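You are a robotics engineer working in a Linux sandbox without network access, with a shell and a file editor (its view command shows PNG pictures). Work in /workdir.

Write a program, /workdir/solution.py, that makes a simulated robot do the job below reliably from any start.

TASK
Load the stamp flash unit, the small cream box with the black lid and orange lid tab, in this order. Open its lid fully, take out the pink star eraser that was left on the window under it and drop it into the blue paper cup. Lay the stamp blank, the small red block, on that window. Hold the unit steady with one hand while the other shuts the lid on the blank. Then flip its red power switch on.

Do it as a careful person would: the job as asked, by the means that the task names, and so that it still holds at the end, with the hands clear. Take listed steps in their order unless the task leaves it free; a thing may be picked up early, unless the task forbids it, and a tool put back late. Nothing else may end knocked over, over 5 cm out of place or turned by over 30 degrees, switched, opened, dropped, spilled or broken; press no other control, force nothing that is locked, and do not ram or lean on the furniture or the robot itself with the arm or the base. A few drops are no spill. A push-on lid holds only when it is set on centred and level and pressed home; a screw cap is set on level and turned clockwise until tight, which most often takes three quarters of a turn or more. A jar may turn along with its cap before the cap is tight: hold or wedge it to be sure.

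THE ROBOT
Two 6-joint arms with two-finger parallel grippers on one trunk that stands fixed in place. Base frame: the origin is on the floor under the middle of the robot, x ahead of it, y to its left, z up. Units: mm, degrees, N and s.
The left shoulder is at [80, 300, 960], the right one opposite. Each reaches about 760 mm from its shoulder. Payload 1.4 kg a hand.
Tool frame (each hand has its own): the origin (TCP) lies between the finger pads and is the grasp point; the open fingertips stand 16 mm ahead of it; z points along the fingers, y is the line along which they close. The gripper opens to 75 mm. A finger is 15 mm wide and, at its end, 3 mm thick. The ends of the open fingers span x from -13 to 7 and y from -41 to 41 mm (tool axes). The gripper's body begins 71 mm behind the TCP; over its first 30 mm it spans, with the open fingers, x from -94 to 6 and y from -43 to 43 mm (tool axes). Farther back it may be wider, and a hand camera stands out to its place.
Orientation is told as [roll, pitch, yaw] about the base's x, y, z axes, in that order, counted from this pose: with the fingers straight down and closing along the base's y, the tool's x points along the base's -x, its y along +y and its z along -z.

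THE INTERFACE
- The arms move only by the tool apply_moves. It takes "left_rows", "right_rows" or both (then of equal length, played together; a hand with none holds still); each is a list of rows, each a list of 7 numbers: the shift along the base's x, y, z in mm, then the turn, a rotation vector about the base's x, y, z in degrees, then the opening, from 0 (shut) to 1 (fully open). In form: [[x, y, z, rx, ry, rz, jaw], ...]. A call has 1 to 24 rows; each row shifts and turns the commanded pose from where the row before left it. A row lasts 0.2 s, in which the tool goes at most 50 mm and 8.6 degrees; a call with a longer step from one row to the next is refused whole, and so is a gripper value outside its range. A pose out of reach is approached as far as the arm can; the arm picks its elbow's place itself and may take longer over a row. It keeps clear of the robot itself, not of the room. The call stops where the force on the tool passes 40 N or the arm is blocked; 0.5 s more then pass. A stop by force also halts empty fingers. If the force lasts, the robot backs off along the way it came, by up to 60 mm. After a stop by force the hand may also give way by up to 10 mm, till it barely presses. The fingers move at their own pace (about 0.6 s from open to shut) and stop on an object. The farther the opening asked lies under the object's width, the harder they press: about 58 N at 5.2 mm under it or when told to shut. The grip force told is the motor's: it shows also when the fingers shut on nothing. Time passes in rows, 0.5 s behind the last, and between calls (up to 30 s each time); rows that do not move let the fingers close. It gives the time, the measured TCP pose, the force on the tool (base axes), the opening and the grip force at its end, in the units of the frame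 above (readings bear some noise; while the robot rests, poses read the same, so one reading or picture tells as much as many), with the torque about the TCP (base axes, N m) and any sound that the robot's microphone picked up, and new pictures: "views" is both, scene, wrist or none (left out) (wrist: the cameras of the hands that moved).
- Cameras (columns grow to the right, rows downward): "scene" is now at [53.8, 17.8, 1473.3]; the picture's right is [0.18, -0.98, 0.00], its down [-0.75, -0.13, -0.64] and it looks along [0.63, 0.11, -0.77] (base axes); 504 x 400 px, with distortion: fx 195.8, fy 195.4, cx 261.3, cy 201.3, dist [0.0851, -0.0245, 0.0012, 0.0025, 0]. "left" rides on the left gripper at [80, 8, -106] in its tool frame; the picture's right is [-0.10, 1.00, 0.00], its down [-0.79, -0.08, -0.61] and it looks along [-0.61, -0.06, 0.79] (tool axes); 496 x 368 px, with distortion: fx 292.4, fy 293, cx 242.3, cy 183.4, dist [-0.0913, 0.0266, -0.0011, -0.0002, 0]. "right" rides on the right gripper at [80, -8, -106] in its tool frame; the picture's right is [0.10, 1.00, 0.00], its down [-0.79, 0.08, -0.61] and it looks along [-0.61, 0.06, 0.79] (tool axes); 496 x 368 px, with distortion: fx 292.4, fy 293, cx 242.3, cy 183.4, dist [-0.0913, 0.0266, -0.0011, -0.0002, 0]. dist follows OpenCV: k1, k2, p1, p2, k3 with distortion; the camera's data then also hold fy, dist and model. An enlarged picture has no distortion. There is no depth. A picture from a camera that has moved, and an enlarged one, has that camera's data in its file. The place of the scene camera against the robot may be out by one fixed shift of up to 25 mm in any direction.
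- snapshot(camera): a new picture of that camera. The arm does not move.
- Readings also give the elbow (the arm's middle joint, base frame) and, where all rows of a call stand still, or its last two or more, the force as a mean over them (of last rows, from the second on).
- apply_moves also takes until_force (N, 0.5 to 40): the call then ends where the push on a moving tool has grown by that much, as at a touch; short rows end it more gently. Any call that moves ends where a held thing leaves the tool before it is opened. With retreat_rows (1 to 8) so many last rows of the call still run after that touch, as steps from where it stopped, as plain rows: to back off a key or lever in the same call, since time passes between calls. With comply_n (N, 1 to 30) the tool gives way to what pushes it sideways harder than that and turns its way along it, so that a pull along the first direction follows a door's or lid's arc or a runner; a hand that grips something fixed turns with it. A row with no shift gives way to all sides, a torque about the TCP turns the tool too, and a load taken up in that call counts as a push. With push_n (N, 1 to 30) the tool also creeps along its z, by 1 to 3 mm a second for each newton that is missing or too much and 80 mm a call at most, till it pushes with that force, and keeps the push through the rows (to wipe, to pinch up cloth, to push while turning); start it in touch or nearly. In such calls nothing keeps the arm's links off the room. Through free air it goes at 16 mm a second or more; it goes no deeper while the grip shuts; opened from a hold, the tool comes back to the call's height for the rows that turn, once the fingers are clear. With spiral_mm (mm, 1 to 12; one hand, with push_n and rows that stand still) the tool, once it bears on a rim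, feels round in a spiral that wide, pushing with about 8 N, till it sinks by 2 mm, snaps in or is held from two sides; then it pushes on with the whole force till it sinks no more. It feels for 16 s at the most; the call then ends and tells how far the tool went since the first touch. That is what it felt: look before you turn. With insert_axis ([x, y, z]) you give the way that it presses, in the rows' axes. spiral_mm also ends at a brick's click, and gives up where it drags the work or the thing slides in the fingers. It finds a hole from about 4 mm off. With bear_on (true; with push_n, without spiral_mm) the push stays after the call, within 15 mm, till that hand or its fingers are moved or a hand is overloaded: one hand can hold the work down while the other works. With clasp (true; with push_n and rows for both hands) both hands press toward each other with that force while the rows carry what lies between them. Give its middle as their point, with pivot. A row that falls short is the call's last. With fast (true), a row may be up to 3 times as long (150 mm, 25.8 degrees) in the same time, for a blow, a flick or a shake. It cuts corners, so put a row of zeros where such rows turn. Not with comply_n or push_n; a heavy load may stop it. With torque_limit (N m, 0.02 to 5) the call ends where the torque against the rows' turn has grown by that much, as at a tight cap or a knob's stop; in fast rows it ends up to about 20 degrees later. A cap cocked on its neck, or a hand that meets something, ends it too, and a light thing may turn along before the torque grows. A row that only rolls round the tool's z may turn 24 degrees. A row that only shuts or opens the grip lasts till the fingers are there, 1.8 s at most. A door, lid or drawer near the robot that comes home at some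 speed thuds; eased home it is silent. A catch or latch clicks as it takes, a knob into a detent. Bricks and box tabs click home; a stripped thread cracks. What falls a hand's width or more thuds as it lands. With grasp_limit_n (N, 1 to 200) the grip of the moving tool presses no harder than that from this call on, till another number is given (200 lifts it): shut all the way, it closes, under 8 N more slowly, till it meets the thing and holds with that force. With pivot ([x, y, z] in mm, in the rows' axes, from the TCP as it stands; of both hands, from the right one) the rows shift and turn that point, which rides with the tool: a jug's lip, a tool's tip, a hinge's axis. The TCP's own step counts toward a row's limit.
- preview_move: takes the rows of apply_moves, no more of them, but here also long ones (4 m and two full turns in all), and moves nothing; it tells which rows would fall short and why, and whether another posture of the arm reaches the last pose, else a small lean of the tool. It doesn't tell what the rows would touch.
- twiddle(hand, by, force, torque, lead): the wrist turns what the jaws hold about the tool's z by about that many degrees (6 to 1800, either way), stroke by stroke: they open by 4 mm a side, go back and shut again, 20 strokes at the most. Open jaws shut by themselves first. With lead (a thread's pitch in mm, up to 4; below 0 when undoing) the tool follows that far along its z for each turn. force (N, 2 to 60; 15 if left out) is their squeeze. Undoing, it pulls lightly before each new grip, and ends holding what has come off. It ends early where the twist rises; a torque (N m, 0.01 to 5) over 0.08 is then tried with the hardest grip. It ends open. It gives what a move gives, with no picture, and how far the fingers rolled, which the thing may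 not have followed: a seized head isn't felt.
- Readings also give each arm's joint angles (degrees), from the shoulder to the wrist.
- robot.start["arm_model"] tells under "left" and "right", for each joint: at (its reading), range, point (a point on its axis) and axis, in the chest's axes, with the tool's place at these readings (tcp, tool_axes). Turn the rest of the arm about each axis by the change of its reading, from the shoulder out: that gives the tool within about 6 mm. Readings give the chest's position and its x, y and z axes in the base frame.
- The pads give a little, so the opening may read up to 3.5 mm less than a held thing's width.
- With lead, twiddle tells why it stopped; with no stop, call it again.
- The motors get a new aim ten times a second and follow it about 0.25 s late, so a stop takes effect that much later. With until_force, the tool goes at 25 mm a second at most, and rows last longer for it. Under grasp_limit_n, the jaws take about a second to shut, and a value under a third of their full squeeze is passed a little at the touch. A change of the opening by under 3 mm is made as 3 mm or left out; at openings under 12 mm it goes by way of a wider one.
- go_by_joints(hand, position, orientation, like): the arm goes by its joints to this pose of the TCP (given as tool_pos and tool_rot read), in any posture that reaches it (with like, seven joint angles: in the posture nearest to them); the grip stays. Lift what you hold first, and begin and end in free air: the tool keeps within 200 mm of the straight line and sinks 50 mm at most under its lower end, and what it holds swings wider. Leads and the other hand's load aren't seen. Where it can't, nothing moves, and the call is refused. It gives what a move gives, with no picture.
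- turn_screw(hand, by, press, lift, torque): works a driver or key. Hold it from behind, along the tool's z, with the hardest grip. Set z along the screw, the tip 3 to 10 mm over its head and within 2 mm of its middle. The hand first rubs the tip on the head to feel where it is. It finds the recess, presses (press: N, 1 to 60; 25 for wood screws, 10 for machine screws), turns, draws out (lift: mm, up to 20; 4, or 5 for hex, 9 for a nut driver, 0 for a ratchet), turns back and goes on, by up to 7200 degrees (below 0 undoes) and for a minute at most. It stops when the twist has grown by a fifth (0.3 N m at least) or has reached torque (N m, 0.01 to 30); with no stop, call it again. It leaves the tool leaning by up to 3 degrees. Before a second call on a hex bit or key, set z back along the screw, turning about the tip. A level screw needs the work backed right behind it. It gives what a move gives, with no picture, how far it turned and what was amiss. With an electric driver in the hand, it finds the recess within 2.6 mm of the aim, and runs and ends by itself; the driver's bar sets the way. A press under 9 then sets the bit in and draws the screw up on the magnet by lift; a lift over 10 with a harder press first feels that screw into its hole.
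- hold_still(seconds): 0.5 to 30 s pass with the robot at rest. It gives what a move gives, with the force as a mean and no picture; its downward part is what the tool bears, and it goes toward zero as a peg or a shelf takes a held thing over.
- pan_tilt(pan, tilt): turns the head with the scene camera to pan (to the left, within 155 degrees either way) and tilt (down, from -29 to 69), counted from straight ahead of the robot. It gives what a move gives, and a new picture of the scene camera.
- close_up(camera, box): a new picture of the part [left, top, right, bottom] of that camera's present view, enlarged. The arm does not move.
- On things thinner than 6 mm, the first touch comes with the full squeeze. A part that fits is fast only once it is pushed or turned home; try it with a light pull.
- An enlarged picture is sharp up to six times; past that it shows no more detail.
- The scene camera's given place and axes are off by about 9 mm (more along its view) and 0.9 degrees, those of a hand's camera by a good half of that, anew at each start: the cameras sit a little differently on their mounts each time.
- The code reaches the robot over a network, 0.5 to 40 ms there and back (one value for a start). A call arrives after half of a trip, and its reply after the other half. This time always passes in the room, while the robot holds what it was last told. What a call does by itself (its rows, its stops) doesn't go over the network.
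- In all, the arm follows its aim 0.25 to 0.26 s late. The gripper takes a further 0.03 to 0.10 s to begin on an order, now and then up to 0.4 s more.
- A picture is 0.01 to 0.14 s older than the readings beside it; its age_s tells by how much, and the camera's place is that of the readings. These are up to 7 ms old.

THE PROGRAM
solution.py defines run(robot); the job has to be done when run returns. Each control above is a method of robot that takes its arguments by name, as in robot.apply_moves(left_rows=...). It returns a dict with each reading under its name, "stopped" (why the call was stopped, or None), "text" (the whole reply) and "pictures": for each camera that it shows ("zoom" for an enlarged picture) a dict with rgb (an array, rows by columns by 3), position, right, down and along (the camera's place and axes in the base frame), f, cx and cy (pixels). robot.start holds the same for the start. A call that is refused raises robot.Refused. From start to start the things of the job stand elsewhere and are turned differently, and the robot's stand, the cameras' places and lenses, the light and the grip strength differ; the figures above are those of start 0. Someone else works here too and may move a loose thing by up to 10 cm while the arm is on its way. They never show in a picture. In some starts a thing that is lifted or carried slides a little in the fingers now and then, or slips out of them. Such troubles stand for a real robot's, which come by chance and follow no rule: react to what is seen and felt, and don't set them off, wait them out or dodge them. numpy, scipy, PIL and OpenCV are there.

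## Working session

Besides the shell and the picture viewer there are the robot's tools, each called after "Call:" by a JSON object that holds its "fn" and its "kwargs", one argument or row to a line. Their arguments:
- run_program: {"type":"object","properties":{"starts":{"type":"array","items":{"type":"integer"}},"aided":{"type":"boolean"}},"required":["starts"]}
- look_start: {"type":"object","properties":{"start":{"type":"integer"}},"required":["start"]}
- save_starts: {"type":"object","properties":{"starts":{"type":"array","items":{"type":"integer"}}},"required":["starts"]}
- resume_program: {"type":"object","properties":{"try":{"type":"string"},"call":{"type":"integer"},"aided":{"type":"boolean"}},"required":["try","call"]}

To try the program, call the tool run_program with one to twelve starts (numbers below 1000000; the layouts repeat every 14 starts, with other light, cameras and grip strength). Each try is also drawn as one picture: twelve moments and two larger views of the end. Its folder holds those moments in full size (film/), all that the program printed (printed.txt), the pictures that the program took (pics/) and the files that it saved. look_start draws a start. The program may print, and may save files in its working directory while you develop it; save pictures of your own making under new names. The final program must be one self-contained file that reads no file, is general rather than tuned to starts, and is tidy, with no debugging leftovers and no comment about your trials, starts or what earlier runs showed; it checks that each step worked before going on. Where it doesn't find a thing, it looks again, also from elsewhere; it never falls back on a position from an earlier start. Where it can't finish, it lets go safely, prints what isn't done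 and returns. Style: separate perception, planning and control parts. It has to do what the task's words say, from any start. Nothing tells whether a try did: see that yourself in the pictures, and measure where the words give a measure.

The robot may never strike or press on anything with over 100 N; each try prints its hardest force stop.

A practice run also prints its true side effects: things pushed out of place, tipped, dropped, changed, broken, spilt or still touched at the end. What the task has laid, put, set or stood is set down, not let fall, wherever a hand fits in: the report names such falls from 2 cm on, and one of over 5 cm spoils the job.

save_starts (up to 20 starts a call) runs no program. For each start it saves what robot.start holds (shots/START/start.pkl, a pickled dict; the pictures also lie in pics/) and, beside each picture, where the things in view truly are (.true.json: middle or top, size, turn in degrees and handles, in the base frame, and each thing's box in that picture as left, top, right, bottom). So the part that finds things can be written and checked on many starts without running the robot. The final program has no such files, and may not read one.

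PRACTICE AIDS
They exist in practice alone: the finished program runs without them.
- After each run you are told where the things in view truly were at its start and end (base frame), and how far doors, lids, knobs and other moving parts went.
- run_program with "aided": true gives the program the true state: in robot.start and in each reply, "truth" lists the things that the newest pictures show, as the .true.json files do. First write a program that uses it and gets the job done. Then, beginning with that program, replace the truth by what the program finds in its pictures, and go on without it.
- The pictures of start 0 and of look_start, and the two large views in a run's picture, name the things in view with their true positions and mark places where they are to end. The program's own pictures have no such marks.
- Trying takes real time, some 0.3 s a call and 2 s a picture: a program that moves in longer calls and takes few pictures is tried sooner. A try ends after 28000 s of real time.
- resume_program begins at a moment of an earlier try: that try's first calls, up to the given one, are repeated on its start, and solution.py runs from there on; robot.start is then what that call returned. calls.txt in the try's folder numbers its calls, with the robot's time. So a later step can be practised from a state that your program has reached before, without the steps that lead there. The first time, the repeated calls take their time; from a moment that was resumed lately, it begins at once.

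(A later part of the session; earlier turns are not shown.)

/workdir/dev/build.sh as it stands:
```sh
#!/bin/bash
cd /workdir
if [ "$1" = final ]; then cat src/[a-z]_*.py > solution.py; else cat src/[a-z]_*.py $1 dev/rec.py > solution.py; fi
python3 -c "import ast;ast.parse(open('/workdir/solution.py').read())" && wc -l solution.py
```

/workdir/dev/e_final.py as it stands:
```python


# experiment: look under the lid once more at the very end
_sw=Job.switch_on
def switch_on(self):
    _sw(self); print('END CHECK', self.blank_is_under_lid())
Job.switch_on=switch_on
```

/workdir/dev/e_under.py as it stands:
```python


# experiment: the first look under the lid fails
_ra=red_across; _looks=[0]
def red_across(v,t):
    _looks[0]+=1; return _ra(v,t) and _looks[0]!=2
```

```bash
cd /workdir; cat src/g_planning.py
```

```text
# ======================================================================================================
# Planning: poses and routes for the hands
# ======================================================================================================

FULL_GAP = 75.0
FINGERTIP = np.array([6.5, 0.0, 16.0])
FORK_RADIUS, FORK_DEPTH, FORK_GAP = 110.0, 17.0, 25.0  # the fingers on the lid: from its hinge, from its edge, apart
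ROUTE_DEMANDS = ((28, 0.4), (28, 0.12), (28, 0), (20, 0), (12, 0), (5, 0))  # room; its growth from a narrow end
SUPPORTS = ("bench", "body", "window")
Grasp = namedtuple("Grasp", "hand pose width opening release pitch")


@functools.cache
def hand_points(side, gap):
    """Points on the hull of the fingers, the gripper's body, the wrist and the camera (tool frame)."""
    def line(*corners):
        corners = np.array(corners, float)
        return np.vstack([np.linspace(a, b, int(norm(b - a) / 10) + 2) for a, b in zip(corners, corners[1:])])

    def block(low, high):
        grid = np.stack(np.meshgrid(*(np.linspace(a, b, int((b - a) / 22) + 2) for a, b in zip(low, high))), -1)
        return grid[(np.isclose(grid, low) | np.isclose(grid, high)).any(-1)]

    finger = np.vstack([line((6.5, 24, -72), (6.5, 24, -52), (6.5, 6.5, -10.5), (6.5, 2, 16), (-8.4, 2, 13),
                             (-60, 0, -42), (-70, 0, -72)), line((6.5, 0, 16), (6.5, 0, -72)),
                        line((-8.4, 2, 13), (-60, 17, -45), (-70, 19, -72)),
                        line((6.5, 24, -52), (-60, 17, -45))]) + Y * gap / 2
    camera = np.array([88, 9 * SIDES[side], -117])
    return np.vstack([finger, finger * [1, -1, 1], block((-94, -43, -101), (6, 43, -71)),
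                      block((-80, -36, -210), (-8, 36, -123)), block(camera - 14, camera + 14),
                      line((6, 0, -125), camera - Z * 8)])


class Sweep:
    """The room that a moving hand takes up, with a margin."""

    name = "hand"

    def __init__(self, points, margin):
        self.tree, self.margin = cKDTree(points), margin

    def distance(self, points):
        return self.tree.query(points)[0] - self.margin


def clearance(points, pose, obstacles, touching=()):
    """The least distance to the obstacles. The fingers' ends may come near the parts named in touching."""
    placed, behind = pose.at(points), points[:, 2] < -45
    return min((part.distance(placed[behind] if part.name in touching else placed).min() for part in obstacles),
               default=1000.0)


def effort(hand, pose, points, obstacles, touching=()):
    """How awkward a pose is, from the arm's stretch and the room round the hand; infinite if impossible."""
    room = clearance(points, pose, obstacles, touching)
    joints = hand.joints_for(pose, margin=4) if room > 1 else None
    if joints is None:
        return np.inf
    return max(0, 48 - joints[2]) ** 2 / 25 + max(0, 16 - room) ** 2 / 8


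def cheapest(options, what):
    """The choice with the least cost among pairs of a cost and a choice."""
    cost, choice = min(options, key=lambda option: option[0], default=(np.inf, None))
    if not np.isfinite(cost):
        raise Trouble(f"found no way to {what}")
    return choice


def nearest_hand(hands, point):
    return min(hands, key=lambda hand: norm(hand.arm.points[0] - point))


def tilt_of(pose):
    return np.degrees(np.arccos(-pose.R[2, 2]))


def tip_pose(point, azimuth, tilt):
    """The tool pose that puts the fingers' lowest corner at the point."""
    R = pointing(azimuth, tilt)
    return Pose(point - R @ FINGERTIP, R)


def grip_pose(point, azimuth, tilt):
    """The tool pose whose pads are centred just above the point."""
    return tip_pose(point + turn(Z * azimuth) @ X * np.clip(0.3 * (tilt - 36), -5, 12), azimuth, tilt)


def hover(pose, height=60.0):
    """The pose from which the hand comes down and forward to this one."""
    return pose.moved(Z * height - 0.55 * height * pose.R[:, 2] * [1, 1, 0])


def plan_route(hand, goal, points, obstacles):
    """Motor angles to the goal; the arm is raised at the shoulder as far as it takes to pass the obstacles."""
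    start, end = hand.aim, hand.joints_for(goal, margin=0)
    if end is None:
        raise Trouble(f"the {hand.side} hand cannot reach {np.round(goal.p)}")

    def room(pose):
        return clearance(points, pose, obstacles)

    def free(joints, margin, slope):
        pose = hand.pose_at(joints)
        return room(pose) > min(margin, *(at_end - 2 + slope * norm(pose.p - place) for place, at_end in ends))

    ends, up = [(pose.p, room(pose)) for pose in (hand.pose_at(start), goal)], -np.eye(6)[1]
    lifts = sorted(itertools.product((0, 2.5, 5, 8, 12, 17, 23), repeat=2), key=sum)
    for demand, (first, last) in itertools.product(ROUTE_DEMANDS, lifts):
        route = [start, start + up * first, end + up * last, end]
        if all(free(joints, *demand) for a, b in zip(route, route[1:])
               for joints in np.linspace(a, b, int(np.abs(b - a).max() / 2) + 2)):
            return route[1:]
    raise Trouble(f"found no free way for the {hand.side} hand")


def plan_outlook(hand, bench):
    """A pose well clear of the unit from which the hand's camera sees it."""
    azimuth, points = hand.arm.azimuth(bench.unit.p), hand_points(hand.side, FULL_GAP)
    spot = bench.unit.p + turn(Z * azimuth) @ [-165, 0, 175]
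    poses = ((tilt, Pose(spot, pointing(azimuth, tilt))) for tilt in range(35, 71, 5))
    return cheapest(((effort(hand, pose, points, bench.obstacles()) + tilt / 2, pose) for tilt, pose in poses),
                    "look at the unit")


def plan_peek(hand, bench, target, *elevations):
    """A pose from which the hand's camera looks down on the target, at the first of these angles that suits."""
    azimuth, points, options = hand.arm.azimuth(target), hand_points(hand.side, FULL_GAP), []
    for elevation in elevations:
        eye = target + turn(Z * azimuth) @ turn(Y * elevation) @ [-270, 0, 0]
        for tilt, roll in itertools.product(range(10, 71, 5), range(-135, 136, 15)):
            R = pointing(azimuth, tilt) @ turn(Z * roll)
            pose = Pose(eye - R @ hand.mount.p, R)
            right, down, along = (pose @ hand.mount).local(target)
            if abs(right) < 0.65 * along and -0.5 * along < down < -0.1 * along:
                off_centre = np.hypot(right, down + 0.25 * along) / along
                options.append((effort(hand, pose, points, bench.obstacles()) + abs(roll) / 30 + 4 * off_centre, pose))
        if any(cost < 15 for cost, _ in options):
            break
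    return cheapest(options, "get a view")


def plan_fork(hands, bench):
    """The hand that swings the lid, and which side edge of the lid (-1 or 1) it takes between its fingers."""
    def cost(hand, edge):
        points = hand_points(hand.side, FORK_GAP)
        return sum(effort(hand, fork_pose(hand, bench.unit, edge, angle, depth), points, bench.obstacles()[:1])
                   for angle in (0, 50, LID_OPEN + 5) for depth in (-45, FORK_DEPTH))

    return cheapest(((cost(hand, edge), (hand, edge)) for hand in hands for edge in (-1, 1)), "reach the lid")


def fork_pose(hand, unit, edge, angle, depth):
    """The fingers astride a side edge of the lid, dipping a little so that the lower one clears the body."""
    lid = lid_frame(unit, angle)
    point = lid.at((edge * (LID_HALF_WIDTH - depth + 8), -FORK_RADIUS, 1.5))
    R = lid.R @ np.array([Y, -edge * Z, -edge * X]).T
    swerve = np.clip(wrap(hand.arm.azimuth(point) - heading(R[:, 2])), -12, 12) * np.sin(np.radians(angle))
    R = turn(Z * swerve) @ turn(-edge * unit.R[:, 1] * 12 * np.cos(np.radians(angle))) @ R
    return Pose(point - R[:, 2] * 8, R)


def loose_fork_gap(angle):
    """The opening that slips on and off the lid; when it is shut, the body leaves less room under it."""
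    return 37.0 if angle < 15 else 46.0


def fork_angle(unit, pose):
    """The angle round the hinge at which the fingers' ends stand."""
    _, back, up = unit.local(pose.at(Z * 8)) - HINGE
    return np.degrees(np.arctan2(up, -back) - 1.5 / FORK_RADIUS)


def plan_hold(hand, bench, other, edge):
    """Where the shut fingers bear on the unit's top, clear of the swinging lid and of the other hand."""
    angles, fork = np.arange(-4, 70, 6), hand_points(other.side, loose_fork_gap(0))
    swept = [fork_pose(other, bench.unit, edge, a, d).at(fork) for a in angles for d in (-45, -15, FORK_DEPTH)]
    moving = [Sweep(np.vstack(swept), 8), *(part for angle in angles[1:8] for part in bench.fixture(angle)[1:3])]
    points, options = hand_points(hand.side, 0), []
    for u, swerve, tilt in itertools.product(range(-64, -43, 4), range(-15, 46, 10), range(45, 76, 5)):
        spot = bench.unit.at((u, -74, UNIT_TOP))
        pose = tip_pose(spot, hand.arm.azimuth(spot) + swerve * -SIDES[hand.side], tilt)
        room = clearance(points, pose, moving)
        cost = effort(hand, pose, points, bench.obstacles(), SUPPORTS) if room > 2 else np.inf
        options.append((cost - min(room, 25) + (swerve / 25) ** 2 + tilt / 15, pose))
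    return cheapest(options, "hold the unit")


def plan_flip(hands, bench):
    """The hand, and its pose with one open finger under the lever and the other above the unit's top."""
    spot, options = bench.unit.at(SWITCH + [0, -18, -24]), []
    obstacles = [part for part in bench.obstacles() if part.name not in ("lever", "plate", "display")]
    for hand, side, swerve, tilt in itertools.product(hands, (-1, 1), range(-30, 31, 6), (62, 65, 68, 71)):
        R = pointing(bench.unit.yaw + 90 + swerve, tilt) @ turn(Z * 90 * side)
        pose = Pose(spot - R @ [-1, -np.sign(R[2, 1]) * FULL_GAP / 2, 9], R)
        cost = sum(effort(hand, at, hand_points(hand.side, FULL_GAP), obstacles, ("body",))
                   for at in (pose, drawn_back(pose, 35)))
        options.append((cost + (swerve / 10) ** 2 + ((tilt - 68) / 4) ** 2, (hand, pose)))
    return cheapest(options, "reach the switch")


def drawn_back(pose, distance):
    return pose.moved(-distance * pose.R[:, 2])


def grips(thing, cramped):
    """The headings from which a hand can take the thing, with the width between the jaws."""
    if thing.name == "eraser" and thing.upright:
        return [(thing.place.yaw + 90 + angle, 34.0) for angle in range(0, 360, 9 if cramped else 36)]
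    extent = np.ptp(thing.rest.at(thing.corners()), axis=0)
    return [(thing.place.yaw + 90 * k, extent[1 - k % 2]) for k in range(4)]


def off_tipping(thing, azimuth):
    """How far the heading is off one from which raising the fingers rolls a fallen thing towards its foot."""
    _, across, up = thing.frame.R.T
    if thing.upright:
        return 0.0
    return wrap(azimuth - heading(up)) if abs(up[2]) < 0.5 else wrap(azimuth - heading(across), 180)


def open_gap(width, cramped=False):
    return min(width + (13 if cramped else 26), FULL_GAP)


def grasp_options(hand, bench, thing, target, pitch, cramped):
    """Grasps with their costs. Cramped ones open the jaws less, take the thing higher up and lie closer together."""
    obstacles, tilts = bench.obstacles(but=thing), np.arange(10, 86, 2.5 if cramped else 5)
    spot = thing.place.p + Z * (2 if thing is bench.eraser and not cramped else 5)

    @functools.cache
    def arrival(swerve):
        poses = (grip_pose(target + Z * 6, hand.arm.azimuth(target) + swerve, tilt) for tilt in tilts)
        return np.array([effort(hand, pose, hand_points(hand.side, 60), obstacles, (*SUPPORTS, "cup"))
                         for pose in poses])

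    for azimuth, width in grips(thing, cramped):
        swerve, off = wrap(azimuth - hand.arm.azimuth(spot)), off_tipping(thing, azimuth)
        if abs(swerve) > 62 or (pitch and abs(off) > 45) or np.isinf(arrival(0)).all():
            continue
        opening = open_gap(width, cramped)
        points = hand_points(hand.side, opening)
        for turned, tilt in itertools.product({0, round(np.clip(off, -45, 45))}, tilts):
            pose, change = grip_pose(spot, azimuth, tilt), np.abs(tilts - tilt - pitch)
            ends = arrival(turned) + np.where(change <= 30, (change / 9) ** 2, np.inf)
            cost = effort(hand, pose, points, obstacles, SUPPORTS) + ends.min()
            if np.isfinite(cost):
                repeats = sum(norm(old.p - pose.p) + 2 * norm(turn_between(old.R, pose.R)) < 25 for old in thing.tried)
                cost += effort(hand, hover(pose), points, obstacles) / 2 + 8 * repeats
                cost += (swerve / 25) ** 2 + ((tilt - 40) / 15) ** 2 + width / 15 + abs(off - turned) / 6
                release = Pose(target, pointing(hand.arm.azimuth(target) + turned, tilts[ends.argmin()]))
                yield cost, Grasp(hand, pose, width, opening, release, pitch)


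def plan_grasp(hands, bench, thing, target, pitch=0):
    """The hand and grasp that take the thing and let it go just above the target, tipped by about pitch.

    A fallen thing that is not tipped is turned on the way, so that it can be tipped next.
    """
    for cramped in (False, True):
        options = [option for hand in hands for option in grasp_options(hand, bench, thing, target, pitch, cramped)]
        if any(np.isfinite(cost) for cost, _ in options):
            break
    return cheapest(options, f"carry the {thing.name} there")


def release_pose(hand, release):
    """The tool pose, turned like release, at which the held thing is centred on that place and just touches it."""
    corners = hand.hold.at(hand.load.corners()) @ release.R.T
    return release.moved(-np.array([*corners[:, :2].mean(0), corners[:, 2].min()]))


def drop_pose(hand, bench, tilt):
    """The lowest tool pose above the cup's rim that leaves the hand room, tilted about as wished."""
    points, obstacles, options = hand_points(hand.side, 60), bench.obstacles(but=hand.load), []
    for height, change in itertools.product(range(14, 55, 8), range(-10, 31, 5)):
        above = bench.cup.place.at(Z * (CUP_HEIGHT + height))
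        pose = release_pose(hand, Pose(above, pointing(hand.arm.azimuth(above), tilt + change)))
        options.append((effort(hand, pose, points, obstacles) + height / 2 + (change / 9) ** 2, pose))
    return cheapest(options, "reach the cup")


def plan_carry(hands, bench, thing, target, stopover, pitch=0):
    """A grasp that brings the thing to the target or else to the stopover, if possible with the hand nearest that."""
    for choice in ((hands, bench, thing, target, pitch), ([nearest_hand(hands, stopover)], bench, thing, stopover)):
        with contextlib.suppress(Trouble):
            return plan_grasp(*choice)
    return plan_grasp(hands, bench, thing, stopover)
```

```bash
cd /workdir; dev/build.sh "dev/e_under.py dev/e_final.py"
```

```text
1815 solution.py
```

Call:
{"fn": "run_program", "kwargs": {
  "starts": [19,6],
  "aided": true
}}

```text
start 19: the program ran to its end; ended at 537 s after 298 calls; force stops 0; side effects: none; picture: runs/028_start19/film.png
truly, at the start (base frame, mm): flash unit lid middle [633.0, -87.0, 991.0], turned to -0.0 degrees (shut 0.0, open 100.0); treat cup middle [473.0, -353.0, 915.0], turned 45.0 degrees; stamp blank middle [479.0, 183.0, 891.0], turned 119.0 degrees; stamp flash unit middle [620.0, -100.0, 931.0], turned -45.0 degrees; stamp flash unit power switch middle [497.0, -124.0, 916.0], turned to -0.0 degrees (shut 0.0, open 48.0); sign pouch middle [470.0, 350.0, 881.0], turned -91.0 degrees; sign pouch middle [474.0, 344.0, 882.0], turned -93.0 degrees; bunting flag middle [475.0, -470.0, 880.0], its own corners [[410.0, -415.0, 880.0], [410.0, -525.0, 880.0], [540.0, -525.0, 880.0], [540.0, -415.0, 880.0]], 100% lying open; laminator power switch middle [580.0, 375.0, 934.0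], turned to -0.0 degrees (shut 0.0, open 48.0); mini notebook drawer middle [581.0, 268.0, 759.0], slid to 0.0 (shut 0.0, open 315.0); heat bench ribbon spool drawer middle [581.0, -398.0, 759.0], slid to 0.0 (shut 0.0, open 315.0); stamp flash unit flash button middle [624.0, -195.0, 964.0], slid to -0.0 (shut 0.0, open 3.0); bar tack machine sew button middle [582.0, -540.0, 934.0], slid to -0.0 (shut 0.0, open 3.0); presser foot middle [660.0, -376.0, 995.0], slid to 30.0 (shut 0.0, open 30.0); laminator middle [710.0, 340.0, 960.0], turned -90.0 degrees; bar tack machine power switch middle [587.0, -620.0, 984.0], turned to -0.0 degrees (shut 0.0, open 48.0)
truly, at the end (base frame, mm): flash unit lid middle [633.0, -87.0, 992.0], turned to 0.2 degrees (shut 0.0, open 100.0); treat cup middle [473.0, -353.0, 915.0], turned 45.0 degrees; stamp blank middle [622.0, -98.0, 971.0], turned 146.0 degrees; flash window top [622.0, -98.0, 960.0], turned -45.0 degrees; stamp flash unit middle [620.0, -100.0, 931.0], turned -45.0 degrees; stamp flash unit power switch middle [498.0, -123.0, 928.0], turned to 48.0 degrees (shut 0.0, open 48.0); sign pouch middle [470.0, 350.0, 881.0], turned -91.0 degrees; sign pouch middle [474.0, 344.0, 882.0], turned -93.0 degrees; bunting flag middle [475.0, -470.0, 880.0], its own corners [[410.0, -415.0, 880.0], [410.0, -525.0, 880.0], [540.0, -525.0, 880.0], [540.0, -415.0, 880.0]], 100% lying open; laminator power switch middle [580.0, 375.0, 934.0], turned to -0.0 degrees (shut 0.0, open 48.0); tacker needle bar middle [650.0, -405.0, 1026.0], slid to -0.0 (shut 0.0, open 40.0); bar tack machine sew button middle [582.0, -540.0, 934.0], slid to -0.0 (shut 0.0, open 3.0); presser foot middle [660.0, -376.0, 995.0], slid to 30.0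 (shut 0.0, open 30.0); bar tack machine power switch middle [587.0, -620.0, 984.0], turned to -0.0 degrees (shut 0.0, open 48.0); thread reel middle [650.0, -540.0, 1154.0], turned -90.0 degrees; stamp flash unit flash button middle [624.0, -195.0, 964.0], slid to -0.0 (shut 0.0, open 3.0)
truly, parts that move: flash unit lid turns from 0 (shut) to 100 (open) degrees: -0 at the start, -0 to 100 on the way, 0.2 at the end; stamp flash unit power switch turns from 0 (shut) to 48 (open) degrees: -0 at the start, -0 to 48 on the way, 48 at the end; laminator power switch turns from 0 (shut) to 48 (open) degrees: -0 at the start, -0 to -0 on the way, -0 at the end; mini notebook drawer slides from 0 (shut) to 315 (open) mm: 0 at the start, 0 to 0 on the way, 0 at the end; heat bench ribbon spool drawer slides from 0 (shut) to 315 (open) mm: 0 at the start, 0 to 0 on the way, 0 at the end; stamp flash unit flash button slides from 0 (shut) to 3 (open) mm: -0 at the start, -0 to -0 on the way, -0 at the end; bar tack machine sew button slides from 0 (shut) to 3 (open) mm: -0 at the start, -0 to -0 on the way, -0 at the end; presser foot slides from 0 (shut) to 30 (open) mm: 30 at the start, 30 to 30 on the way, 30 at the end
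shut_lid: the blank is not seen under the lid where it was laid
END CHECK True
Done: the eraser is in the cup, the blank lies under the shut lid, and the unit is on.

start 6: the program ran to its end; ended at 549 s after 305 calls; force stops 0; side effects: none; picture: runs/028_start6/film.png
truly, at the start (base frame, mm): flash unit lid middle [683.0, -87.0, 991.0], turned to -0.0 degrees (shut 0.0, open 100.0); treat cup middle [510.0, -348.0, 915.0], turned 73.0 degrees; stamp blank middle [534.0, 76.0, 891.0], turned -30.0 degrees; stamp flash unit middle [670.0, -100.0, 931.0], turned -45.0 degrees; stamp flash unit power switch middle [547.0, -124.0, 916.0], turned to -0.0 degrees (shut 0.0, open 48.0); sign pouch middle [520.0, 350.0, 881.0], turned -91.0 degrees; sign pouch middle [524.0, 344.0, 882.0], turned -93.0 degrees; mini notebook drawer middle [631.0, 268.0, 759.0], slid to 0.0 (shut 0.0, open 315.0); bunting flag middle [525.0, -470.0, 880.0], its own corners [[460.0, -415.0, 880.0], [460.0, -525.0, 880.0], [590.0, -525.0, 880.0], [590.0, -415.0, 880.0]], 100% lying open; heat bench ribbon spool drawer middle [631.0, -398.0, 759.0], slid to 0.0 (shut 0.0, open 315.0); laminator middle [760.0, 340.0, 960.0], turned -90.0 degrees; stamp flash unit flash button middle [674.0, -195.0, 964.0], slid to -0.0 (shut 0.0, open 3.0); presser foot middle [710.0, -376.0, 995.0], slid to 30.0 (shut 0.0, open 30.0)
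truly, at the end (base frame, mm): flash unit lid middle [683.0, -87.0, 992.0], turned to 0.2 degrees (shut 0.0, open 100.0); treat cup middle [510.0, -348.0, 915.0], turned 73.0 degrees; stamp blank middle [675.0, -98.0, 971.0], turned -72.0 degrees; flash window top [672.0, -98.0, 960.0], turned -45.0 degrees; stamp flash unit middle [670.0, -100.0, 931.0], turned -45.0 degrees; stamp flash unit power switch middle [548.0, -124.0, 928.0], turned to 48.0 degrees (shut 0.0, open 48.0); sign pouch middle [520.0, 350.0, 881.0], turned -91.0 degrees; sign pouch middle [524.0, 344.0, 882.0], turned -93.0 degrees; bunting flag middle [525.0, -470.0, 880.0], its own corners [[460.0, -415.0, 880.0], [460.0, -525.0, 880.0], [590.0, -525.0, 880.0], [590.0, -415.0, 880.0]], 100% lying open; laminator power switch middle [630.0, 375.0, 934.0], turned to -0.0 degrees (shut 0.0, open 48.0); bar tack machine sew button middle [632.0, -540.0, 934.0], slid to -0.0 (shut 0.0, open 3.0); tacker needle bar middle [700.0, -405.0, 1026.0], slid to -0.0 (shut 0.0, open 40.0); presser foot middle [710.0, -376.0, 995.0], slid to 30.0 (shut 0.0, open 30.0); bar tack machine power switch middle [637.0, -620.0, 984.0], turned to -0.0 degrees (shut 0.0, open 48.0); thread reel middle [700.0, -540.0, 1154.0], turned -90.0 degrees; stamp flash unit flash button middle [674.0, -195.0, 964.0], slid to -0.0 (shut 0.0, open 3.0)
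truly, parts that move: flash unit lid turns from 0 (shut) to 100 (open) degrees: -0 at the start, -0 to 100 on the way, 0.2 at the end; stamp flash unit power switch turns from 0 (shut) to 48 (open) degrees: -0 at the start, -0 to 48 on the way, 48 at the end; mini notebook drawer slides from 0 (shut) to 315 (open) mm: 0 at the start, 0 to 0 on the way, 0 at the end; heat bench ribbon spool drawer slides from 0 (shut) to 315 (open) mm: 0 at the start, 0 to 0 on the way, 0 at the end; stamp flash unit flash button slides from 0 (shut) to 3 (open) mm: -0 at the start, -0 to -0 on the way, -0 at the end; presser foot slides from 0 (shut) to 30 (open) mm: 30 at the start, 30 to 30 on the way, 30 at the end; laminator power switch turns from 0 (shut) to 48 (open) degrees: -0 at the start, -0 to -0 on the way, -0 at the end; bar tack machine power switch turns from 0 (shut) to 48 (open) degrees: -0 at the start, -0 to -0 on the way, -0 at the end
shut_lid: the blank is not seen under the lid where it was laid
END CHECK True
Done: the eraser is in the cup, the blank lies under the shut lid, and the unit is on.
```

```bash
cd /workdir; cat src/a_geometry.py src/b_shapes.py src/c_fitting.py
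```

```text
"""Loads the stamp flash unit: lid up, eraser into the cup, blank onto the window, lid down, power on.

The scene camera finds the things on the bench. Each hand finds out where it truly is by fitting a model
of the unit to its own camera's picture. Lengths are in mm, angles in degrees.
"""
import contextlib
import copy
import functools
import itertools
from collections import namedtuple

import cv2
import numpy as np
from scipy.ndimage import map_coordinates
from scipy.optimize import lsq_linear
from scipy.spatial import cKDTree
from scipy.spatial.transform import Rotation

# ======================================================================================================
# Geometry
# ======================================================================================================

X, Y, Z = np.eye(3)
FINGERS_DOWN = np.diag([-1.0, 1.0, -1.0])
SIDES = {"left": 1, "right": -1}


class Trouble(Exception):
    """A step did not work out."""


def norm(v):
    return np.linalg.norm(v, axis=-1)


def direction(v):
    return v / np.maximum(norm(v), 1e-9)[..., None]


def turn(vector):
    """Rotation matrix of a rotation vector."""
    return cv2.Rodrigues(np.radians(np.asarray(vector, float)))[0]


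def turn_between(start, end):
    """Rotation vector that takes one orientation into another."""
    return Rotation.from_matrix(end @ start.T).as_rotvec(degrees=True)


def heading(v):
    return np.degrees(np.arctan2(v[1], v[0]))


def wrap(angle, period=360.0):
    return (angle + period / 2) % period - period / 2


def pointing(azimuth, tilt):
    """Tool orientation with level jaws, the fingers raised from straight down by tilt towards azimuth."""
    return turn(Z * azimuth) @ turn(-Y * tilt) @ FINGERS_DOWN


class Pose:
    """A place p and an orientation R."""

    def __init__(self, p=(0, 0, 0), R=np.eye(3)):
        self.p, self.R = np.array(p, float), np.array(R, float)

    def __matmul__(self, other):
        return Pose(self.p + self.R @ other.p, self.R @ other.R)

    def at(self, points):
        """Points of this frame, in the outer frame."""
        return np.asarray(points, float) @ self.R.T + self.p

    def local(self, points):
        """Points of the outer frame, in this frame."""
        return (np.asarray(points, float) - self.p) @ self.R

    def inverse(self):
        return Pose(-self.R.T @ self.p, self.R.T)

    def moved(self, shift, rotation=(0, 0, 0)):
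        return Pose(self.p + shift, turn(rotation) @ self.R)

    def towards(self, other, share):
        return self.moved((other.p - self.p) * share, turn_between(self.R, other.R) * share)

    @property
    def yaw(self):
        return heading(self.R[:, 0])


# ======================================================================================================
# Shapes of the things. A part's shade names the picture channel in which it stands out.
# ======================================================================================================


class Box:
    """A box with rounded edges."""

    def __init__(self, name, frame, low, high, rounding=0.0, shade=None):
        low, high = np.array(low, float), np.array(high, float)
        self.name, self.shade, self.rounding = name, shade, rounding
        self.pose, self.half = Pose(frame.at((low + high) / 2), frame.R), (high - low) / 2

    def outline(self, eye, step):
        """Points of the silhouette as seen from eye, with outward normals and tangents (own frame)."""
        core, found = np.maximum(self.half - self.rounding, 0), []
        for k, a, b in itertools.product(range(3), (-1, 1), (-1, 1)):
            i, j = (k + 1) % 3, (k + 2) % 3
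            away = np.array([a * eye[i] - core[i], b * eye[j] - core[j]])
            if core[k] < 1.2 or norm(away) <= self.rounding:
                continue
            for side in (-1, 1):
                angle = np.arctan2(away[1], away[0]) + side * np.arccos(self.rounding / norm(away))
                if min(np.cos(angle), np.sin(angle)) < 0:
                    continue
                normal, corner = np.zeros(3), np.zeros(3)
                normal[[i, j]], corner[[i, j]] = (a * np.cos(angle), b * np.sin(angle)), (a * core[i], b * core[j])
                corner, along = corner + self.rounding * normal, np.eye(3)[k] * max(core[k] - 1, 1)
                found.append(along_edge(corner - along, corner + along, normal, step))
        return found

    def hides(self, eye, points):
        """Which of the points lie behind it as seen from eye."""
        start, ray = self.pose.local(eye), (points - eye) @ self.pose.R + 1e-9
        half = self.half - 0.3 * self.rounding - 0.05
        a, b = (-half - start) / ray, (half - start) / ray
        enter, leave = np.minimum(a, b).max(1), np.maximum(a, b).min(1)
        return (enter < leave) & (enter < 0.999) & (leave > 0)

    def distance(self, points):
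        """Signed distance of the points from its surface."""
        over = np.abs(self.pose.local(points)) - (self.half - self.rounding)
        return norm(np.maximum(over, 0)) + np.minimum(over.max(-1), 0) - self.rounding


class Cone(Box):
    """An upright cylinder or cut-off cone."""

    def __init__(self, name, frame, foot, height, radii, shade=None):
        half = np.array([max(radii), max(radii), 0])
        super().__init__(name, frame, foot - half, foot + half + Z * height, 0.0, shade)
        self.radii = radii

    def outline(self, eye, step):
        angles = np.linspace(0, 2 * np.pi, max(16, int(9 * self.half[0] / step)), endpoint=False)
        out = np.c_[np.cos(angles), np.sin(angles), 0 * angles]
        foot, top = out * self.radii[0] - Z * self.half[2], out * self.radii[1] + Z * self.half[2]
        wall = direction(np.cross(np.cross(Z, out), top - foot))
        facing, found = ((eye - foot) * wall).sum(1) > 0, []
        for ring, cap_faces in ((foot, eye[2] < -self.half[2]), (top, eye[2] > self.half[2])):
            on = facing != cap_faces
            tangents = np.cross(Z, out[on])
            normals = direction(np.cross(tangents, ring[on] - eye))
            found.append((ring[on], normals * np.sign((normals * ring[on]).sum(1))[:, None], tangents))
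        if self.half[2] > 10:
            for k in np.flatnonzero(facing != np.roll(facing, 1)):
                found.append(along_edge((foot[k] + foot[k - 1]) / 2, (top[k] + top[k - 1]) / 2, wall[k], step))
        return found

    def distance(self, points):
        own = self.pose.local(points)
        radius = np.interp(own[..., 2], [-self.half[2], self.half[2]], self.radii)
        over = np.stack([norm(own[..., :2]) - radius, np.abs(own[..., 2]) - self.half[2]], -1)
        return norm(np.maximum(over, 0)) + np.minimum(over.max(-1), 0)


class Star(Box):
    """A flat five-pointed star with one point along its x."""

    def __init__(self, name, frame, outer, inner, height, shade):
        super().__init__(name, frame, (-outer, -outer, 0), (outer, outer, height), 0.0, shade)
        angles = np.radians(np.arange(10) * 36)
        self.corners = np.c_[np.cos(angles), np.sin(angles), 0 * angles] * np.tile([outer, inner], 5)[:, None]

    def covers(self, own):
        """Whether points of its own frame lie in the star."""
        radius, angle = norm(own[..., :2]), np.abs(wrap(np.arctan2(own[..., 1], own[..., 0]), 0.4 * np.pi))
        outward = np.cross(self.corners[1] - self.corners[0], Z)
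        within = radius * (np.cos(angle) * outward[0] + np.sin(angle) * outward[1]) < self.corners[0] @ outward
        return within & (np.abs(own[..., 2]) < self.half[2])

    def outline(self, eye, step):
        up, edges = Z * self.half[2], []
        for a, b in zip(self.corners, np.roll(self.corners, -1, 0)):
            edges += [(a + up, b + up), (a - up, b - up)]
        found = []
        for a, b in edges + [(corner - up, corner + up) for corner in self.corners[::2]]:
            across = direction(np.cross(b - a, a - eye))
            points, normals, tangents = along_edge(a, b, across, step / 2)
            sights = points[:, None] + direction(points - eye)[:, None] * np.arange(-36, 36, 0.7)[:, None]
            ahead, behind = (self.covers(sights + side * across).any(1) for side in (1, -1))
            on = ahead != behind
            found.append((points[on], (normals * np.where(behind, 1, -1)[:, None])[on], tangents[on]))
        return found

    def hides(self, eye, points):
        own = self.pose.local(points)
        sights = own[:, None] + direction(self.pose.local(eye) - own)[:, None] * np.arange(1, 160, 2.5)[:, None]
        return self.covers(sights).any(1)


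class Finger:
    """The outline of one finger as the hand's own camera sees it (tool frame)."""

    name, shade, pose = "finger", "dark", Pose()
    OUTER = [(6.5, 0.6, 16), (6.5, 1.9, 16), (6.5, 2.2, 14), (6.5, 6.5, -10.5), (6.5, 23.6, -52)]
    INNER = [(-8.4, -0.85, 11), (-39.1, 1.1, -22)]
    SHADOW = [(6.5, 0, 16), (6.5, 2, 16), (6.5, 6.5, -11), (6.5, 24, -52), (6.5, 24, -72), (-70, 0, -72),
              (-60, 0, -42), (-6, -1, 14)]

    def __init__(self, side, gap):
        self.place = lambda points: (np.array(points, float) + Y * gap / 2) * [1, side, 1]

    def outline(self, eye, step):
        outer, inside, found = self.place(self.OUTER), self.place((6.5, 1, -20)), []
        for a, b in (outer[0:2], outer[2:4], outer[3:5], self.place(self.INNER)):
            normal = direction(np.cross(b - a, a - eye))
            found.append(along_edge(a, b, -normal * np.sign(normal @ (inside - a)), step))
        return found

    def hides(self, eye, points):
        return np.zeros(len(points), bool)


def along_edge(a, b, normal, step):
    """Outline points, normals and tangents of a straight edge."""
    count = max(2, int(norm(b - a) / step))
    points = a + np.outer((np.arange(count) + 0.5) / count, b - a)
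    return points, np.tile(normal, (count, 1)), np.tile(direction(b - a), (count, 1))


# The unit's frame: origin on the bench under its middle, x along the hinge, y to its back.
UNIT_TOP = 80.0
WINDOW = np.array([0.0, 5.0, UNIT_TOP])
WINDOW_HALF = np.array([54.8, 39.7])
TAB = np.array([0.0, -59.0, 120.0])
HINGE = np.array([0.0, 85.0, 110.0])
SWITCH = np.array([-70.0, -90.0, 42.0])
LID_HALF_WIDTH, LID_OPEN = 64.2, 100.0
LEVER_OFF, LEVER_ON = -24.0, 24.0
BOLD_PARTS = ("lid", "tab", "button", "display", "plate", "lever")  # these show in any light
CUP_RADIUS, CUP_HEIGHT = 37.4, 70.0


def lid_frame(unit, angle):
    return unit @ Pose(HINGE, turn(-X * angle))


def lever_frame(unit, angle):
    return unit @ Pose(SWITCH, turn(-X * angle))


def unit_parts(unit, lid_angle, lever_angle):
    lid, lever = lid_frame(unit, lid_angle), lever_frame(unit, lever_angle)
    return [Box("body", unit, (-100, -90, 5.5), (100, 90, UNIT_TOP), 10, "pale"),
            Box("lid", lid, (-LID_HALF_WIDTH, -129.5, -6.6), (LID_HALF_WIDTH, 4, 9.5), 4, "dark"),
            Box("tab", lid, (-28.6, -159, -1), (28.6, -130, 10.5), 2, "orange"),
            Box("hinge", unit, (-60, 75, UNIT_TOP), (60, 91, 100), 1),
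            Box("window", unit, WINDOW - [*WINDOW_HALF, 0], WINDOW + [*WINDOW_HALF, 0.3], 0, "dark"),
            Cone("button", unit, np.array([70, -64, UNIT_TOP]), 7.2, (10.3, 10.3), "orange"),
            Box("display", unit, (-38.6, -90.8, 33.3), (18.2, -90, 57.7), 0, "dark"),
            Box("plate", unit, (-82.5, -90.5, 17.5), (-57.5, -90, 66.8), 0, "dark"),
            Box("lever", lever, (-7, -27, -2.7), (7, -5, 2.7), 2, "red")]


def blank_parts(frame):
    return [Box("blank", frame, (-26.5, -15.3, 7.5), (26.5, 15.3, 22.8), 3, "red"),
            Box("blank foot", frame, (-24.8, -13.8, 0), (24.8, 13.8, 8), 1.5, "grey")]


def eraser_parts(frame):
    return [Star("eraser", frame, 18.7, 8.6, 13.5, "pink")]


def cup_parts(frame):
    return [Cone("cup", frame, np.zeros(3), CUP_HEIGHT, (28, CUP_RADIUS), "blue")]


def blinds(parts):
    """The same parts, only hiding what lies behind them."""
    parts = [copy.copy(part) for part in parts]
    for part in parts:
        part.shade = None
    return parts


# ======================================================================================================
# Perception: pictures, and fitting shapes to their edges
# ======================================================================================================

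# Weights of the logarithms of red, green and blue.
SHADES = {"dark": (-1 / 3, -1 / 3, -1 / 3), "orange": (1, -0.5, -0.5), "red": (1, -1, 0), "pale": (-2, 0, 2),
          "blue": (-1, 0, 1), "pink": (0.4, -1, 0.6), "grey": (-0.93, -0.33, 0.26)}


class View:
    """A picture with its camera. free marks the pixels that the robot's own hand leaves open."""

    def __init__(self, picture):
        axes = np.array([picture["right"], picture["down"], picture["along"]], float).T
        self.pose = Pose(picture["position"], Rotation.from_matrix(axes).as_matrix())
        self.rgb = np.asarray(picture["rgb"])
        self.size = np.array(self.rgb.shape[1::-1])
        self.focal = np.array([picture["f"], picture.get("fy", picture["f"])], float)
        self.centre = np.array([picture["cx"], picture["cy"]], float)
        self.distortion = np.array(picture.get("dist", np.zeros(5)), float)
        self.free = np.ones(self.rgb.shape[:2], bool)
        self.channels = {}

    def seen_from(self, pose):
        view = copy.copy(self)
        view.pose = pose
        return view

    def project(self, points):
        own = self.pose.local(points)
        x, y = (np.clip(own[..., k] / np.maximum(own[..., 2], 1.0), -2, 2) for k in (0, 1))
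        k1, k2, p1, p2, _ = self.distortion
        r2 = np.minimum(x * x + y * y, 2.5)
        gain = 1 + k1 * r2 + k2 * r2 * r2
        return np.stack([x * gain + 2 * p1 * x * y + p2 * (r2 + 2 * x * x),
                         y * gain + p1 * (r2 + 2 * y * y) + 2 * p2 * x * y], -1) * self.focal + self.centre

    def shows(self, pixels, border=3):
        inside = ((pixels >= border) & (pixels <= self.size - 1 - border)).all(-1)
        column, row = np.moveaxis(np.clip(np.round(pixels), 0, self.size - 1).astype(int), -1, 0)
        return inside & self.free[row, column]

    def channel(self, shade, blur):
        """Contrast of logarithms, so that its steps depend little on the light."""
        if (shade, blur) not in self.channels:
            logs = np.log(cv2.GaussianBlur(self.rgb.astype(np.float32), (0, 0), blur) + 25)
            self.channels[shade, blur] = logs @ np.array(SHADES[shade], np.float32)
        return self.channels[shade, blur]

    def sample(self, shade, points):
        """The channel's values where these points appear."""
        pixels = self.project(points)
        return map_coordinates(self.channel(shade, 0.6), [pixels[..., 1], pixels[..., 0]], order=1, mode="nearest")


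class Outline:
    """Points on the visible silhouettes of some parts, with their pixels and outward picture normals."""

    def __init__(self, view, parts, step):
        found = [(np.zeros((0, 3)), np.zeros(0, int), np.zeros((0, 2)), np.zeros((0, 2)))]
        for index, part in enumerate(parts):
            edges = part.outline(part.pose.local(view.pose.p), step) if part.shade else []
            if not edges:
                continue
            own, normals, tangents = (np.vstack(a) for a in zip(*edges))
            points = part.pose.at(own)
            pixels = view.project(points)
            across = direction(view.project(part.pose.at(own + tangents)) - pixels)[:, ::-1] * [-1, 1]
            across *= np.sign(((view.project(part.pose.at(own + normals)) - pixels) * across).sum(1))[:, None]
            keep = ((pixels > 3) & (pixels < view.size - 4)).all(1)
            for other in parts:
                if other is not part:
                    keep &= ~other.hides(view.pose.p, points)
            found.append((own[keep], np.full(keep.sum(), index), pixels[keep], across[keep]))
        self.own, self.part, self.pixels, self.normals = (np.concatenate(a) for a in zip(*found))
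        self.shades = np.array([str(part.shade) for part in parts])[self.part]
        self.names = np.array([part.name for part in parts])[self.part]

    def reproject(self, view, parts):
        axes, places = (np.array([getattr(part.pose, k) for part in parts])[self.part] for k in "Rp")
        return view.project(np.einsum("nij,nj->ni", axes, self.own) + places)

    def nearest_edges(self, view, reach, blur):
        """The pixel and the strength of the best edge across each point."""
        steps = np.arange(-reach - 1, reach + 1.01, 0.5)
        probes = self.pixels[:, None] + steps[:, None] * self.normals[:, None]
        profile = np.zeros(probes.shape[:2])
        for shade in np.unique(self.shades):
            on = self.shades == shade
            profile[on] = map_coordinates(view.channel(shade, blur), [probes[on, :, 1], probes[on, :, 0]],
                                          order=1, mode="nearest")
        drop, steps = (profile[:, :-4] - profile[:, 4:]) * max(blur, 1), steps[2:-2]
        drop = np.where((self.shades == "pale")[:, None], np.abs(drop), drop) * view.shows(probes[:, 2:-2], 0)
        best = np.clip((drop * (1 - 0.3 * (steps / reach) ** 2)).argmax(1), 1, len(steps) - 2)
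        before, peak, after = (drop[np.arange(len(best)), best + k] for k in (-1, 0, 1))
        vertex = 0.5 * (before - after) / np.minimum(before - 2 * peak + after, -1e-6)
        offset = steps[best] + 0.5 * np.clip(vertex, -1, 1)
        return self.pixels + self.normals * offset[:, None], peak * (before > 0) * (after > 0)

    def likely_shifts(self, view, reach, count):
        """The shifts of the whole outline, within reach pixels, that lay it best on the picture's edges."""
        stride = max(1, reach // 20)
        blur, grid, pad = 1.5 * stride, np.arange(-reach, reach + 1, stride), reach + 2
        score, free = np.zeros((len(grid), len(grid))), np.pad(view.free, pad)
        for shade in np.unique(self.shades):
            on = self.shades == shade
            down, right = (np.pad(g, pad) * free * blur * 4 for g in np.gradient(view.channel(shade, blur)))
            for (column, row), (nx, ny) in zip(np.round(self.pixels[on]).astype(int) + pad, self.normals[on]):
                near = np.s_[row - reach:row + reach + 1:stride, column - reach:column + reach + 1:stride]
                drop, askew = -(right[near] * nx + down[near] * ny), np.abs(right[near] * ny - down[near] * nx)
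                score += np.clip((0.7 * np.abs(drop) if shade == "pale" else drop) - askew, 0, 0.4)
        for _ in range(count):
            i, j = np.unravel_index(score.argmax(), score.shape)
            score[max(0, i - 4):i + 5, max(0, j - 4):j + 5] = 0
            yield np.array([grid[j], grid[i]], float)


class Fit:
    """Fits parameters so that the parts' outlines lie on the picture's edges.

    model(x) gives the view and the parts for the parameters x, whose prior mean is zero. spread holds
    their prior standard deviations, or a square root of their covariance. The outline is sought up to
    reach pixels from where the prior puts it. Inside, z stands for x in units of the spread.
    """

    STAGES = ((14, 2.5), (10, 2.0), (6, 1.2), (4, 0.8), (3, 0.8))  # reach and blur, in pixels

    def __init__(self, model, spread, reach, step=5.0, guesses=3):
        self.root = np.diag(spread).astype(float) if np.ndim(spread) == 1 else spread
        self.model, self.step = (lambda z: model(self.root @ z)), step
        start = np.zeros(self.root.shape[1])
        self.x, self.covariance, self.score, self.matched = self.root @ start, self.root @ self.root.T, 0.0, {}
        view, parts = self.model(start)
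        outline = Outline(view, parts, step)
        if len(outline.part) < 8:
            return
        weights = np.full(len(outline.part), 0.02)
        shifted = [self.solve(start, outline, outline.pixels + shift, weights, 30)[0]
                   for shift in outline.likely_shifts(view, reach, guesses)]
        for z, stages in itertools.product([start, *shifted], (self.STAGES, self.STAGES[2:])):
            self.refine(z, stages)

    def solve(self, z, outline, targets, weights, slack):
        """One robust least-squares step that draws the outline to the target pixels."""
        def misses(at):
            return ((outline.reproject(*self.model(at)) - targets) * outline.normals).sum(1)

        miss, change = misses(z), np.zeros(len(z))
        slopes = np.stack([(misses(z + d) - miss) / 0.01 for d in np.eye(len(z)) * 0.01], 1)
        for scale, power in ((3, 1), (1, 1), (1, 2), (1, 2), (1, 2), (1, 2)):
            trust = weights / (1 + ((miss + slopes @ change) / (slack * scale)) ** 2) ** power
            information = slopes.T @ (slopes * trust[:, None]) + np.eye(len(z))
            change = -np.linalg.solve(information, slopes.T @ (trust * miss) + z)
        return z + change, miss + slopes @ change, information

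    def refine(self, z, stages):
        """Follows the nearest edges from coarse to fine, and keeps the result if it is the best so far."""
        for reach, blur in stages:
            view, parts = self.model(z)
            outline = Outline(view, parts, self.step)
            if len(outline.part) < 8:
                return
            targets, strength = outline.nearest_edges(view, reach, blur)
            weights = np.clip(strength / 0.15, 0, 1) * (strength > 0.03) * np.where(outline.shades == "pale", 0.3, 1)
            z, miss, information = self.solve(z, outline, targets, weights / 4, reach / 3)
        score = (weights * np.exp(-miss ** 2 / 2)).sum() - 0.25 * z @ z
        if score > self.score:
            self.x, self.score = self.root @ z, score
            self.covariance = self.root @ np.linalg.inv(information) @ self.root.T
            shown, good = view.shows(outline.pixels), (np.abs(miss) < 1.3) & (strength > 0.04)
            self.matched = {name: (good[on].sum(), on.sum()) for name in np.unique(outline.names)
                            for on in [shown & (outline.names == name)]}

    def share(self, *names):
        """The share of these parts' visible outline (of all, if none is named) that lies on edges."""
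        counts = [self.matched.get(name, (0, 0)) for name in names or self.matched]
        return sum(c[0] for c in counts) / max(sum(c[1] for c in counts), 4)
```

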